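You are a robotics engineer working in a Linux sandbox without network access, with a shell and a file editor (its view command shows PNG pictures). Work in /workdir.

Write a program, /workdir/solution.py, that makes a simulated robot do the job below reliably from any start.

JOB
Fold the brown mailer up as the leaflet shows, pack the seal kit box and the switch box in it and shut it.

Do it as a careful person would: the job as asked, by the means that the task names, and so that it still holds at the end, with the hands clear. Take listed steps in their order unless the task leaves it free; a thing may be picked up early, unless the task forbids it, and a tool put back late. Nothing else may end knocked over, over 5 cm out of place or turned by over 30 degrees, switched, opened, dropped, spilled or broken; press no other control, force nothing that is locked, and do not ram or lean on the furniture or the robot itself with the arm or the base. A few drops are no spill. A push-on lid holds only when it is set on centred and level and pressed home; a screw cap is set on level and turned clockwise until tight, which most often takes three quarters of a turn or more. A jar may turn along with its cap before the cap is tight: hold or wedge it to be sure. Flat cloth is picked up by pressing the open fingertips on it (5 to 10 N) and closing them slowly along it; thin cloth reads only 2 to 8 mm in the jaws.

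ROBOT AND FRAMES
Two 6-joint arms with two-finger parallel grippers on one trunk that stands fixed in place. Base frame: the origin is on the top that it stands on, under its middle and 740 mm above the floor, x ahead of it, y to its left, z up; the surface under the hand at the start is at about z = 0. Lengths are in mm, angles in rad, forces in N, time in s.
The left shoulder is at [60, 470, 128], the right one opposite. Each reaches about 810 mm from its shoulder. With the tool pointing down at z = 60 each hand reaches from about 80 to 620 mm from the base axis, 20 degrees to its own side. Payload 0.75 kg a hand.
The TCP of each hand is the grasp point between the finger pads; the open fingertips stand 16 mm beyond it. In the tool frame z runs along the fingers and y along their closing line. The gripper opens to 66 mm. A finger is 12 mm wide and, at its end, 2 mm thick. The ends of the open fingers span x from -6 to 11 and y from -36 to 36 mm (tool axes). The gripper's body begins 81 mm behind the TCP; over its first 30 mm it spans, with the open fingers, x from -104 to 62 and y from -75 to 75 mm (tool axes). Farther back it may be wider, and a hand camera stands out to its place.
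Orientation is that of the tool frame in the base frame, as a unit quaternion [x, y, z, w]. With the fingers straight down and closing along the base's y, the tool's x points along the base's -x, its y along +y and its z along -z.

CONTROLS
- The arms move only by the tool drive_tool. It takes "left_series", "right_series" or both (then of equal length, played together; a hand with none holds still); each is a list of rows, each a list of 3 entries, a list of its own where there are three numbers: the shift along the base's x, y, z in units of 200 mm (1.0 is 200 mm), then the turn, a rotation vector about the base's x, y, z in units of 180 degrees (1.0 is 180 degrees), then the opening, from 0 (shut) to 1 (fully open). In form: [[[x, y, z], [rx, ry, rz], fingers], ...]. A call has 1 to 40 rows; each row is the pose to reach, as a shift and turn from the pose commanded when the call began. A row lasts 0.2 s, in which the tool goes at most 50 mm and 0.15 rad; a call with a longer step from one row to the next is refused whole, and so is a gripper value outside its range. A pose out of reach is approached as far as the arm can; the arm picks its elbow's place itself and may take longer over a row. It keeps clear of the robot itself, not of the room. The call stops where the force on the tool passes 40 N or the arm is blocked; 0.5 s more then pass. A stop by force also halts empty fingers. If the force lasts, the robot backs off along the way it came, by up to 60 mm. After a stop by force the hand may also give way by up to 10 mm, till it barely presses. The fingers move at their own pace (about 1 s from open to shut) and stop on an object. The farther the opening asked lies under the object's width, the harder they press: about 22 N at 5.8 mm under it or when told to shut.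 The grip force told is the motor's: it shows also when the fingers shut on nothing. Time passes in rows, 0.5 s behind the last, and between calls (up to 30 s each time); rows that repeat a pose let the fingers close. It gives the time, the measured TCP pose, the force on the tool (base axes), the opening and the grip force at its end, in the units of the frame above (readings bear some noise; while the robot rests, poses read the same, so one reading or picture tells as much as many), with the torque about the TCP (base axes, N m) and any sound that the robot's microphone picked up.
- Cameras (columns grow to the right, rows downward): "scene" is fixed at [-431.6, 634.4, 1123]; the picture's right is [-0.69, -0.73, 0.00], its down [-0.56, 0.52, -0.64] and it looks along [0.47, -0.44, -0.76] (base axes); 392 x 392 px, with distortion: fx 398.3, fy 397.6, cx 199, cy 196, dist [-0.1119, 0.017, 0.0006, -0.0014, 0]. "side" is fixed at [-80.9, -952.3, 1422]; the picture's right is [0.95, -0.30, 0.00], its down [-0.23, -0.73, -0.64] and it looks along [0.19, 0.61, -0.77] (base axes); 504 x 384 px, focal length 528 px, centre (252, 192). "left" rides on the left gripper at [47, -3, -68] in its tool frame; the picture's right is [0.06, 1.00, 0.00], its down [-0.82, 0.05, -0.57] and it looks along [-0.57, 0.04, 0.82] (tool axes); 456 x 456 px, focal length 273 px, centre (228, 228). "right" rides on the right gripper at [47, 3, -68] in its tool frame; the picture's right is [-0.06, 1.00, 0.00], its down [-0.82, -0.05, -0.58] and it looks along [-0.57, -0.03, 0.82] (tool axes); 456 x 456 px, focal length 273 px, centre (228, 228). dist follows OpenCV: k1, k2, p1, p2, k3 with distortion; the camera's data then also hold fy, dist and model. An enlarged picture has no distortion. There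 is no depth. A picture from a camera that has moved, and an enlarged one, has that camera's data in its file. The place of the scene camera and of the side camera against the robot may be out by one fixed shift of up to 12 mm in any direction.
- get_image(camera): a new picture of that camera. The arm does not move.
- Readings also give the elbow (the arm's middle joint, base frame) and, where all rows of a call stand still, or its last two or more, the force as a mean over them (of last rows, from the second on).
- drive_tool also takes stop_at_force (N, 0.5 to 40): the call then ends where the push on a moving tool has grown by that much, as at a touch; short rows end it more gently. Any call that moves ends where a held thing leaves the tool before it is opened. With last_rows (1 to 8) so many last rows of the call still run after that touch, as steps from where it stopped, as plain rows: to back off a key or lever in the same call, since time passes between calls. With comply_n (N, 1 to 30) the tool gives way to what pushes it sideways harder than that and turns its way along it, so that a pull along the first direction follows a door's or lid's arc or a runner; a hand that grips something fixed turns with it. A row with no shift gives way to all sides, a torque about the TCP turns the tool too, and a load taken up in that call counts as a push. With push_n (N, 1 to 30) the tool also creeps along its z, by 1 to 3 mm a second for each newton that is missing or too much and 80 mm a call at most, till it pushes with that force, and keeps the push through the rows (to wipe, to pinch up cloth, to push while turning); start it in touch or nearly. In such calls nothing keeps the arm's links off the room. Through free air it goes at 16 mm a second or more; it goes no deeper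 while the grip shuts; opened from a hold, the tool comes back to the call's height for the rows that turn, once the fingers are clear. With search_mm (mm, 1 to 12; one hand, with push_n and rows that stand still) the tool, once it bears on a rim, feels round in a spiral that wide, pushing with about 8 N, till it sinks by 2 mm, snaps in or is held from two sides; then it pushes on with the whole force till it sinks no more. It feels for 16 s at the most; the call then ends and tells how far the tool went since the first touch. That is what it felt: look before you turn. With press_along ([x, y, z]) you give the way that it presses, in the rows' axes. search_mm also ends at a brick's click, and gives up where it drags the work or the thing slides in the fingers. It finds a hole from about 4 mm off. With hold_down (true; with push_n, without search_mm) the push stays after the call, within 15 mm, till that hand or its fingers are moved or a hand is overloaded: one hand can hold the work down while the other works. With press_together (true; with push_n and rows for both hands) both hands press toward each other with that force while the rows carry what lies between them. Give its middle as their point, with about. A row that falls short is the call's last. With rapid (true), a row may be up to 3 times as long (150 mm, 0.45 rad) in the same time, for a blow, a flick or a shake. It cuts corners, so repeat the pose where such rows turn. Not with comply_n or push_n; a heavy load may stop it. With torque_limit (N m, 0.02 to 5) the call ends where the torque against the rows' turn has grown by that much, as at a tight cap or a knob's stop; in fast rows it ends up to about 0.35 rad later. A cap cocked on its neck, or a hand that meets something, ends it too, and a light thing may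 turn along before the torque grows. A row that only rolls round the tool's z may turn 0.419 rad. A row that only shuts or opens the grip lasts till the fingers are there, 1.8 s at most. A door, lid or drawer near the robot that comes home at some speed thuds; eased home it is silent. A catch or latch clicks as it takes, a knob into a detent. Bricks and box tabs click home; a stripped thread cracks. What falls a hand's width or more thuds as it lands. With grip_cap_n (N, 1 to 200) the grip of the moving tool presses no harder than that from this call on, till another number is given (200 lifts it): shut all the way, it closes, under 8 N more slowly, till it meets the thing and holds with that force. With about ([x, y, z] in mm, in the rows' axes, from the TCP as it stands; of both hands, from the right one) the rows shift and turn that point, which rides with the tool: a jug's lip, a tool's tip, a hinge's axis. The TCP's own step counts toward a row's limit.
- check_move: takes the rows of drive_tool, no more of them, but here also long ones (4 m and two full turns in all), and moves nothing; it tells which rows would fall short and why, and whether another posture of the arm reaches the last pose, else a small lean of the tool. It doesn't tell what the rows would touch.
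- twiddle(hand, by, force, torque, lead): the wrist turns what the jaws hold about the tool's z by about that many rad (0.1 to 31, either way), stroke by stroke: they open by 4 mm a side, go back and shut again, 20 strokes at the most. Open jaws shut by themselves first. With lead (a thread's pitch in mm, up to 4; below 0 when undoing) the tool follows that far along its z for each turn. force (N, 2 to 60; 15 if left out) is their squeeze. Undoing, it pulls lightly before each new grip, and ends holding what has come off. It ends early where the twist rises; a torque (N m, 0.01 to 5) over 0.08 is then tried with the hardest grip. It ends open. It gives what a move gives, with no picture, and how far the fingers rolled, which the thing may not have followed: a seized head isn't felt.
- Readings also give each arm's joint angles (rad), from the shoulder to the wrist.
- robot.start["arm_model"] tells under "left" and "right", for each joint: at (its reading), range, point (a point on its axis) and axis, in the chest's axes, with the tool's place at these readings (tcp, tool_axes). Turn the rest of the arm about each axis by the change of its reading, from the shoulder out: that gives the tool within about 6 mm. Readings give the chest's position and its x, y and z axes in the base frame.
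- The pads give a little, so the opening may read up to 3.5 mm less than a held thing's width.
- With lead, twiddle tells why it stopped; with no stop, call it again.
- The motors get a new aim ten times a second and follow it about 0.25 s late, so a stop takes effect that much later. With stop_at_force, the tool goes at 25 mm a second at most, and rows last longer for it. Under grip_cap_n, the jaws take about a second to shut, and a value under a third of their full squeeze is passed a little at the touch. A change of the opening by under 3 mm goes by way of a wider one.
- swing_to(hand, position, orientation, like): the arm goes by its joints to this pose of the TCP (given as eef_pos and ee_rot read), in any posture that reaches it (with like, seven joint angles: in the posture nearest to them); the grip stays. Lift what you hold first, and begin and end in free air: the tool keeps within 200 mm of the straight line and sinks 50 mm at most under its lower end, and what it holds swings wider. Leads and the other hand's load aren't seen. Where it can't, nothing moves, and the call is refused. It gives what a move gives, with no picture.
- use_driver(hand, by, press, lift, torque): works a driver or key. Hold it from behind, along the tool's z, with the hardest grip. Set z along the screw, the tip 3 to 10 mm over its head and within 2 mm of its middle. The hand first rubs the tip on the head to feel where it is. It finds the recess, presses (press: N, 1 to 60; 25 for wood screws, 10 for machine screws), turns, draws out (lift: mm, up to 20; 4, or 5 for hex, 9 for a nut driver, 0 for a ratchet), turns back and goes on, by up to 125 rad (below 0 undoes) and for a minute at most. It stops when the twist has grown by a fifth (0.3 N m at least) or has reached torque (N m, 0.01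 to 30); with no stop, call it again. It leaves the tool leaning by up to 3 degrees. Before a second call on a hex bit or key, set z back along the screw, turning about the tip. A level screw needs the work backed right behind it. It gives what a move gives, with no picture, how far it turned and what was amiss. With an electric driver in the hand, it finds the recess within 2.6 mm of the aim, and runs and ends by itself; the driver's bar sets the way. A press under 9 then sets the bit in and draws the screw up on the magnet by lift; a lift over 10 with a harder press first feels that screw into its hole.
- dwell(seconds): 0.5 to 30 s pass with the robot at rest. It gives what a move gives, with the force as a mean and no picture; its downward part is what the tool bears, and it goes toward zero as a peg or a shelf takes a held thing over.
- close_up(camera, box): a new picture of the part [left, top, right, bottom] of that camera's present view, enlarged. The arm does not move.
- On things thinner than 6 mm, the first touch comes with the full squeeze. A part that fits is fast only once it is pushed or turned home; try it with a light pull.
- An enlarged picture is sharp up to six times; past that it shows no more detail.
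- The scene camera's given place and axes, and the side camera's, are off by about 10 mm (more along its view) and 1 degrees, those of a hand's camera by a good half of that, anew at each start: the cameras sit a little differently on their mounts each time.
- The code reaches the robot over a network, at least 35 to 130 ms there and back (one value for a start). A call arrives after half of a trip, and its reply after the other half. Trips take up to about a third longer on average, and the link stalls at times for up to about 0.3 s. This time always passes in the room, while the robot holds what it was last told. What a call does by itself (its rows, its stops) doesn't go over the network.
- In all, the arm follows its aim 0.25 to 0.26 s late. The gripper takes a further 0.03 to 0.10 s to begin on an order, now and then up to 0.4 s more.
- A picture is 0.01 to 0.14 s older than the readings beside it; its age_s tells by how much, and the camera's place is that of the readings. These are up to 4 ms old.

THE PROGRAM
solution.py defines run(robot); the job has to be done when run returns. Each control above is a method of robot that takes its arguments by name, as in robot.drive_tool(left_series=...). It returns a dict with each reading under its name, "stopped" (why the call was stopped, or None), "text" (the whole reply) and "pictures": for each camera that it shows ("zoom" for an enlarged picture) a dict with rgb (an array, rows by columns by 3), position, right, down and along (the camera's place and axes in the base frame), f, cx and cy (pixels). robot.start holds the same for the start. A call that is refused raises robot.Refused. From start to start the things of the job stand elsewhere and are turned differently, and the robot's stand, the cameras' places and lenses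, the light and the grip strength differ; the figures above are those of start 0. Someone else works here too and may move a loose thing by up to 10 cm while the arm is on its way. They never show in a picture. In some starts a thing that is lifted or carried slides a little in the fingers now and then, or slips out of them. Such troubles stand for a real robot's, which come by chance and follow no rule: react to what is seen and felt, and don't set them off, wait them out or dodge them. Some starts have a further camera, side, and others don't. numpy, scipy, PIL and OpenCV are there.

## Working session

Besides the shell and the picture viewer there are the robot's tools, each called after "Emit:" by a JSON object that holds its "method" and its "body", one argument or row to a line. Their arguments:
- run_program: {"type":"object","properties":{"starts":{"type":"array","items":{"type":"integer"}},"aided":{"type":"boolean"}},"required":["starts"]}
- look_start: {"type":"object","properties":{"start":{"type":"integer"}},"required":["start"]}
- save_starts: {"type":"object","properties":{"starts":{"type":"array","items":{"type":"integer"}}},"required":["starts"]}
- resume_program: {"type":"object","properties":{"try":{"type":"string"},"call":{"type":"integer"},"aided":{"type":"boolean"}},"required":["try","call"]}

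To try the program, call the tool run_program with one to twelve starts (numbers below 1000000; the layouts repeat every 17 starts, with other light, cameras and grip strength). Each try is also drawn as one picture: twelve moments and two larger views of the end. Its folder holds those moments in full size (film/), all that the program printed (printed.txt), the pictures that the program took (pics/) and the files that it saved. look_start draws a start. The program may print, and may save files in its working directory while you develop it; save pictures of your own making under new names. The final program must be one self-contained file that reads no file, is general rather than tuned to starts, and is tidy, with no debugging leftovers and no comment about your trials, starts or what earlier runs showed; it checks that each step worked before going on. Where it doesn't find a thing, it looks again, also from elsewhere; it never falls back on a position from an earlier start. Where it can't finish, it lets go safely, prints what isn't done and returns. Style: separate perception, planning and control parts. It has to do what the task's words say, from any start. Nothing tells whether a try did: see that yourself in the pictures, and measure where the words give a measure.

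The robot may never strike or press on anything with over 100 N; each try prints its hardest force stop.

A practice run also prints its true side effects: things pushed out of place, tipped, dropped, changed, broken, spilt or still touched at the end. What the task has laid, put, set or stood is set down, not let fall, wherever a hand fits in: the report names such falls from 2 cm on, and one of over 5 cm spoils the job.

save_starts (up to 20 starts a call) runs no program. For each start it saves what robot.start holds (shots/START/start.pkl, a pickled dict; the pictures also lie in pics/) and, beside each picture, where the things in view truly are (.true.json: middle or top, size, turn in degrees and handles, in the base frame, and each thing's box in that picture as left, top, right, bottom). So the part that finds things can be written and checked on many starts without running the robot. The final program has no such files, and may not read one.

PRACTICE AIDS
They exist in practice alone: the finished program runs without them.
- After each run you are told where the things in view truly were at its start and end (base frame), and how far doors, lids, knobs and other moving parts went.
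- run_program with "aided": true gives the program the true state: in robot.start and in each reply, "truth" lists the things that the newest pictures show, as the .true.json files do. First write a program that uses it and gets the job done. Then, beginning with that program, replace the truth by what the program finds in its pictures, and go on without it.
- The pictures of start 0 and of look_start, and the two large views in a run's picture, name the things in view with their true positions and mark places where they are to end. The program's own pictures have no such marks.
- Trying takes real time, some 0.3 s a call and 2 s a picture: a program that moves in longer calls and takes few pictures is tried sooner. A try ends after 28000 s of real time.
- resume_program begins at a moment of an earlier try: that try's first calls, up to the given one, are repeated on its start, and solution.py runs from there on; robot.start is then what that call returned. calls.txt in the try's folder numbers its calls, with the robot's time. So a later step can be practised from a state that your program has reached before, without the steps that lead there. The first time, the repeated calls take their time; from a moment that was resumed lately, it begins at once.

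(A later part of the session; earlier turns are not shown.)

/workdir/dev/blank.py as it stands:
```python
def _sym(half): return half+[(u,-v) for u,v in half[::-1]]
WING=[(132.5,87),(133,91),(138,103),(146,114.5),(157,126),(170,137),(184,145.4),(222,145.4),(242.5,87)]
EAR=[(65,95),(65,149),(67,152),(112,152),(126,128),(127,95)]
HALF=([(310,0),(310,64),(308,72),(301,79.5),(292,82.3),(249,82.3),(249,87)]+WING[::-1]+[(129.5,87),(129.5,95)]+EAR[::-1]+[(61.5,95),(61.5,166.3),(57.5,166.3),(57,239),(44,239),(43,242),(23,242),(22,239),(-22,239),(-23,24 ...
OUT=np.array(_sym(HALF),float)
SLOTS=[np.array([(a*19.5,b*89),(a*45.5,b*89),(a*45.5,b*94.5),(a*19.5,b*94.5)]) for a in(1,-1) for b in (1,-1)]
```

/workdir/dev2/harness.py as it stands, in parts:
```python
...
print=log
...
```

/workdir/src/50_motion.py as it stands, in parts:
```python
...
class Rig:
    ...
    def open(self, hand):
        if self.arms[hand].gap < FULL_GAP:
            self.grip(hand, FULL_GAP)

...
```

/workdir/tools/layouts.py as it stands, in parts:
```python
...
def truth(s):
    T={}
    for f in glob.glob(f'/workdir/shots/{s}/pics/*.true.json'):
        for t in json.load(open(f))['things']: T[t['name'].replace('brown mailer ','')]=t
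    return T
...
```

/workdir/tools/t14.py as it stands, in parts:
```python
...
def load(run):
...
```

View /workdir/view/a.png

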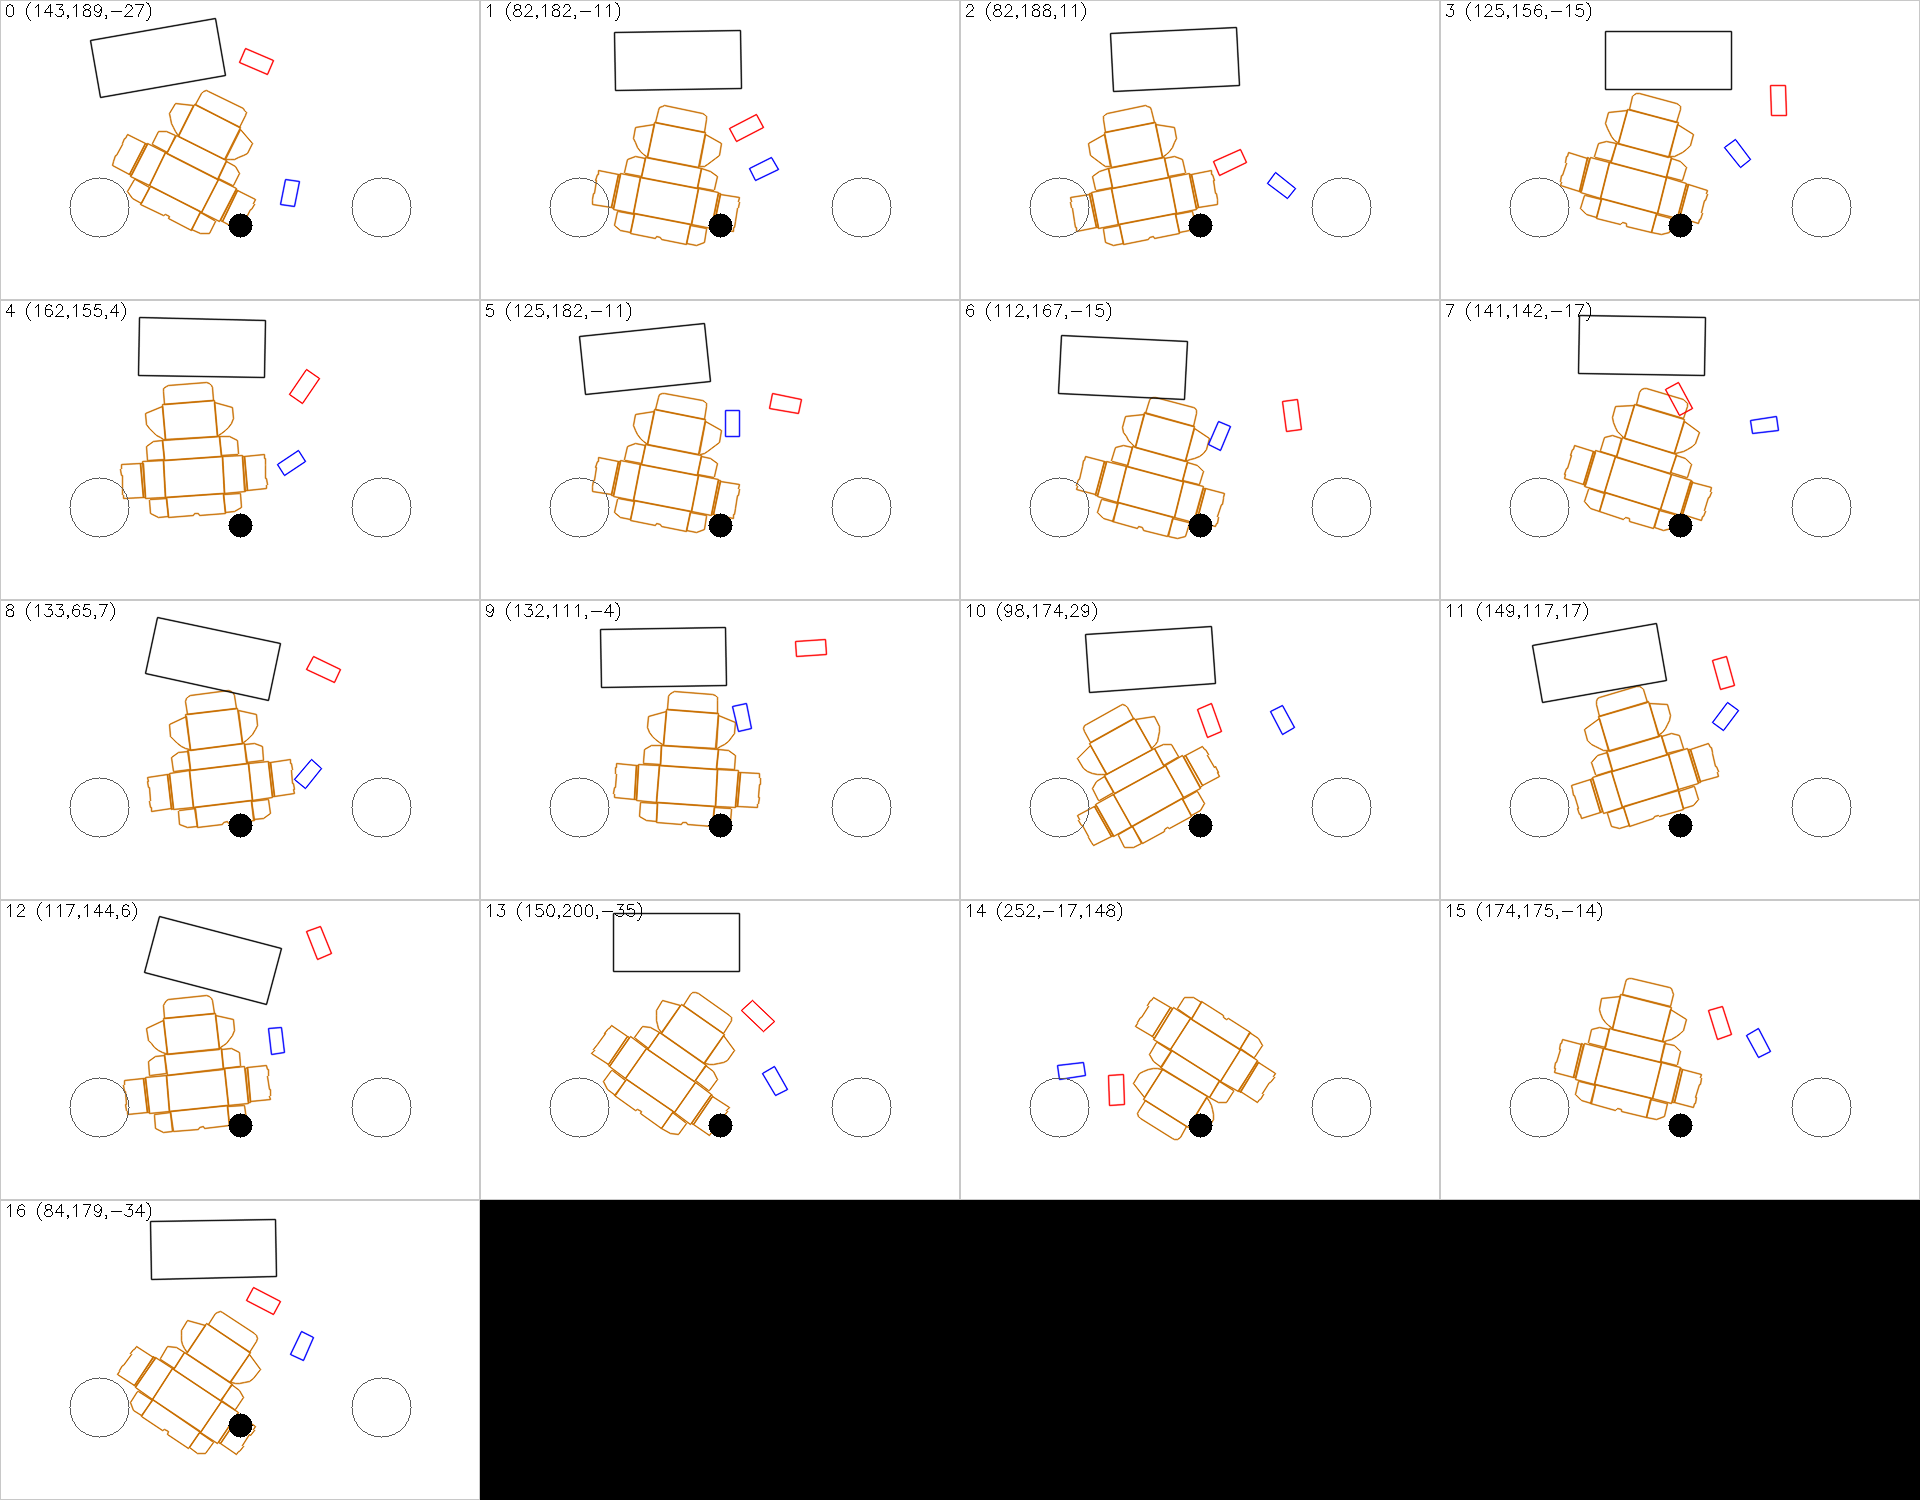

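```bash
cd /workdir && python - <<'E'
exec(open('/workdir/tools/layouts.py').read().split("if __name__")[0])
T=truth(7)
for n in ('brown mailer','brown mailer tuck flap','seal kit box','switch box'): print({k:v for k,v in T[n].items() if k in('centre','yaw','tilt','size','now','foot_top_z')})
import pickle,cv2,numpy as np
ims=[]
for s in (7,14):
  P=pickle.load(open(f'shots/{s}/start.pkl','rb'))['pictures']
  for c in ('scene','side'):
    if c in P: ims.append(cv2.resize(P[c]['rgb'][...,::-1],(int(P[c]['rgb'].shape[1]*600/P[c]['rgb'].shape[0]),600),interpolation=cv2.INTER_CUBIC))
cv2.imwrite('view/a.png',np.hstack(ims))
E
```

```text
{'centre': [141.0, 142.0, 2.0], 'size': [196.0, 123.0, 3.0], 'yaw': -107.0, 'tilt': 0, 'foot_top_z': [0.0, 3.0]}Traceback (most recent call last):
  File "<stdin>", line 3, in <module>
KeyError: 'brown mailer tuck flap'
```

View /workdir/view/a.png

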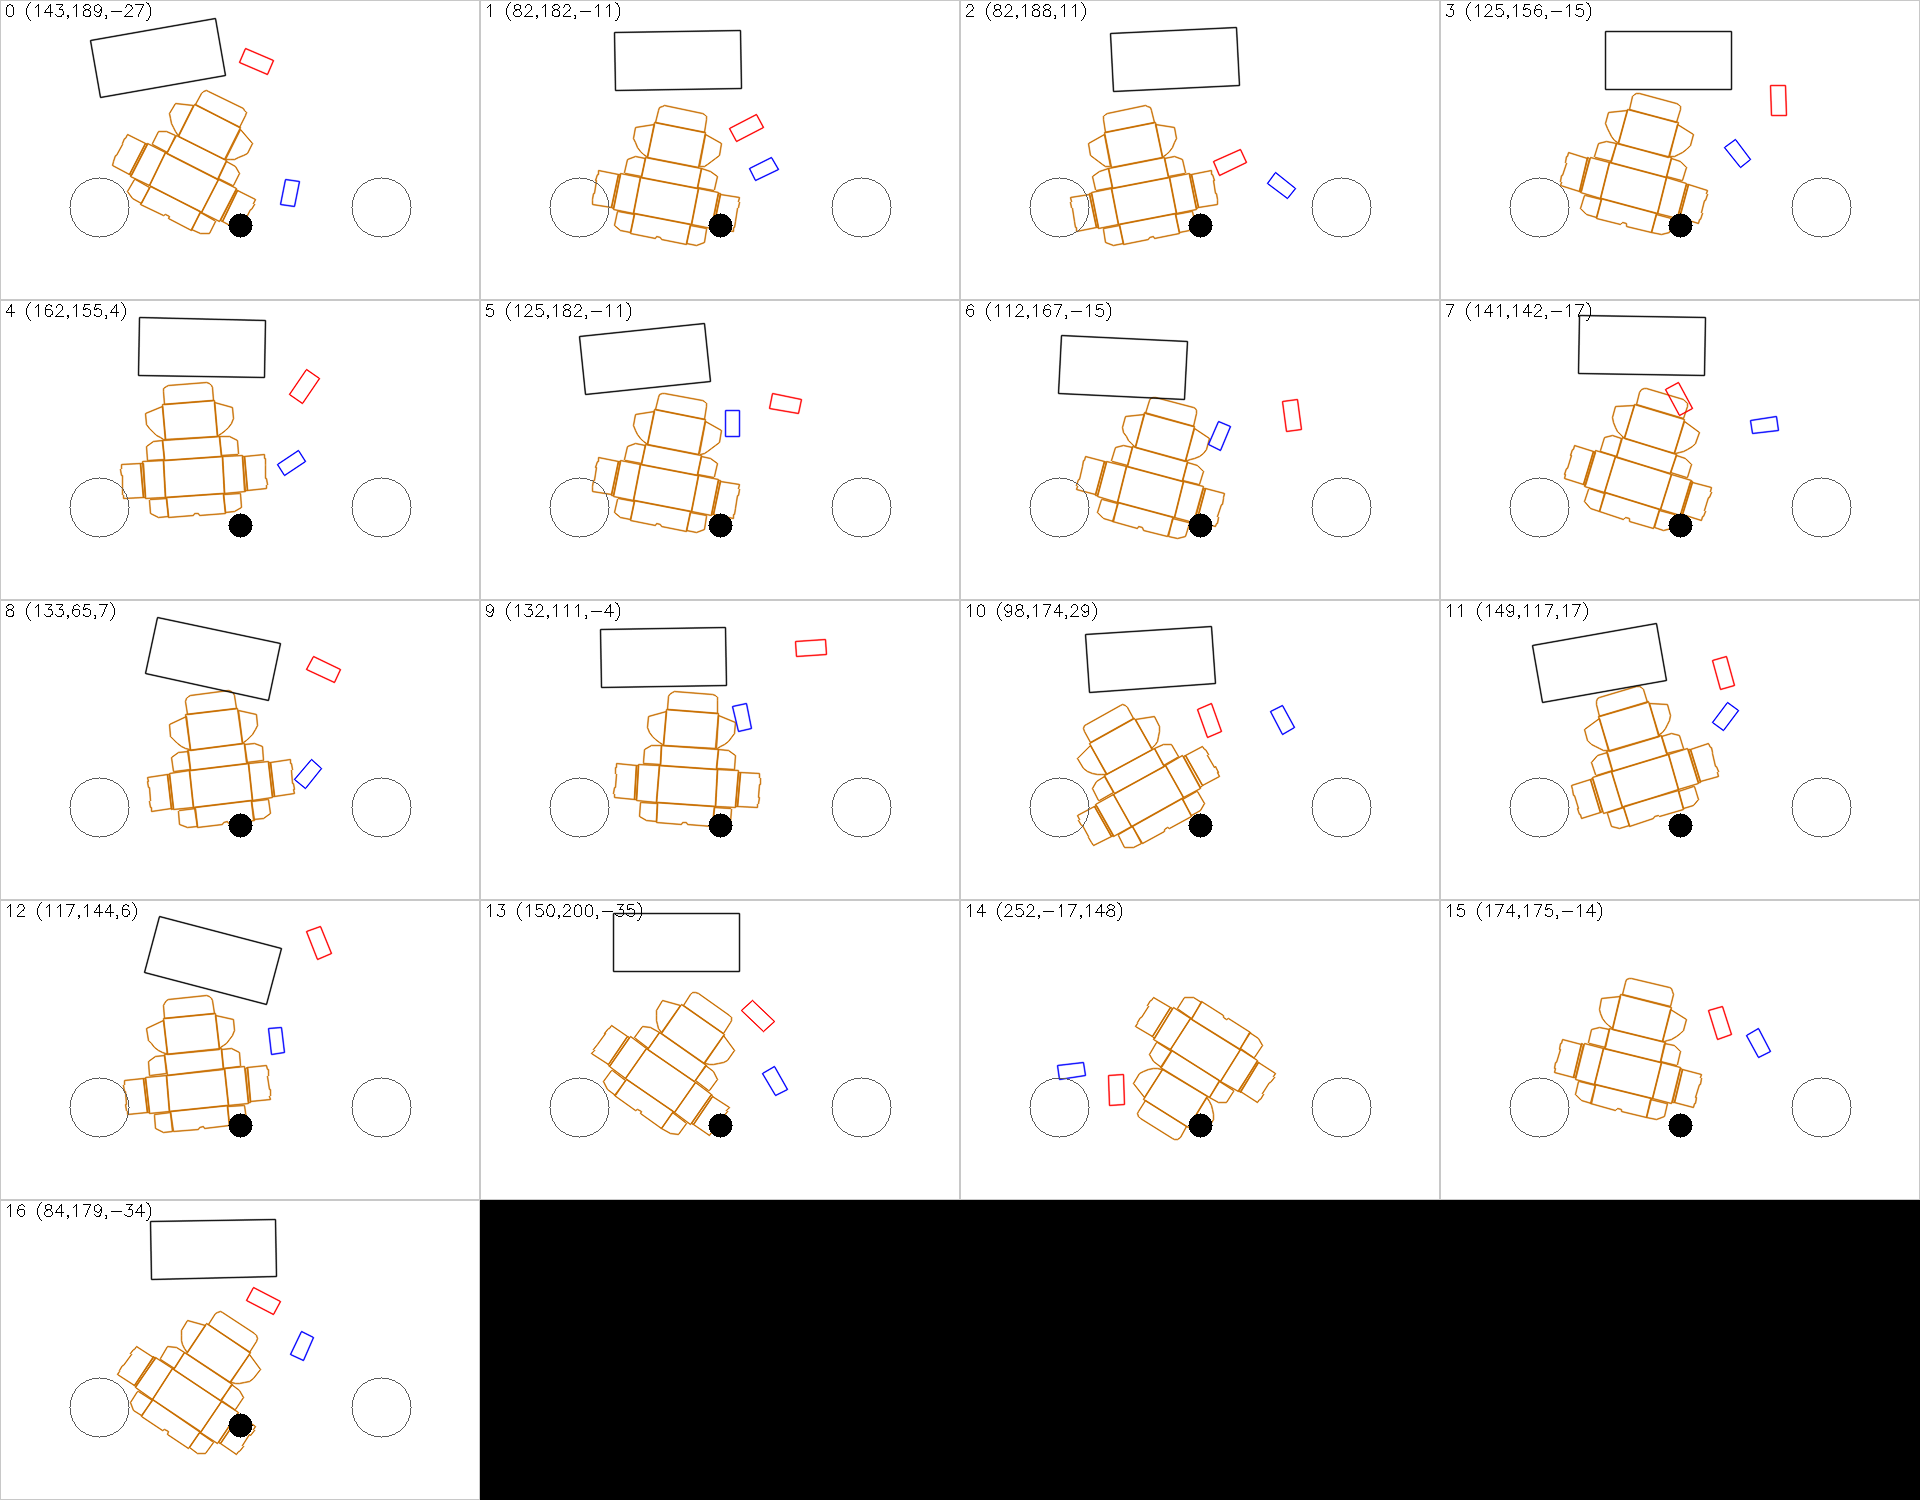

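```bash
cd /workdir && python - <<'E'
exec(open('/workdir/tools/layouts.py').read().split("if __name__")[0])
T=truth(7)
for n in T: 
  if 'lid' in n or 'box' in n: print(n,{k:v for k,v in T[n].items() if k in('centre','yaw','tilt','now','foot_top_z')})
import pickle,cv2,numpy as np
ims=[]
for s in (7,14):
  P=pickle.load(open(f'shots/{s}/start.pkl','rb'))['pictures']
  for c in ('scene','side'):
    if c in P: ims.append(cv2.resize(P[c]['rgb'][...,::-1],(int(P[c]['rgb'].shape[1]*500/P[c]['rgb'].shape[0]),500),interpolation=cv2.INTER_CUBIC))
cv2.imwrite('view/a.png',np.hstack(ims)); print(len(ims))
E
```

```text
seal kit box {'centre': [421.0, 5.0, 13.0], 'yaw': -151.0, 'tilt': 0, 'foot_top_z': [3.0, 23.0]}
switch box {'centre': [334.0, -280.0, 11.0], 'yaw': -82.0, 'tilt': 0, 'foot_top_z': [0.0, 21.0]}
left lid wing {'centre': [356.0, 194.0, 2.0], 'now': 0.0}
lid {'centre': [322.0, 87.0, 2.0], 'now': -0.0}
right lid wing {'centre': [290.0, -21.0, 2.0], 'now': 0.0}
4
```

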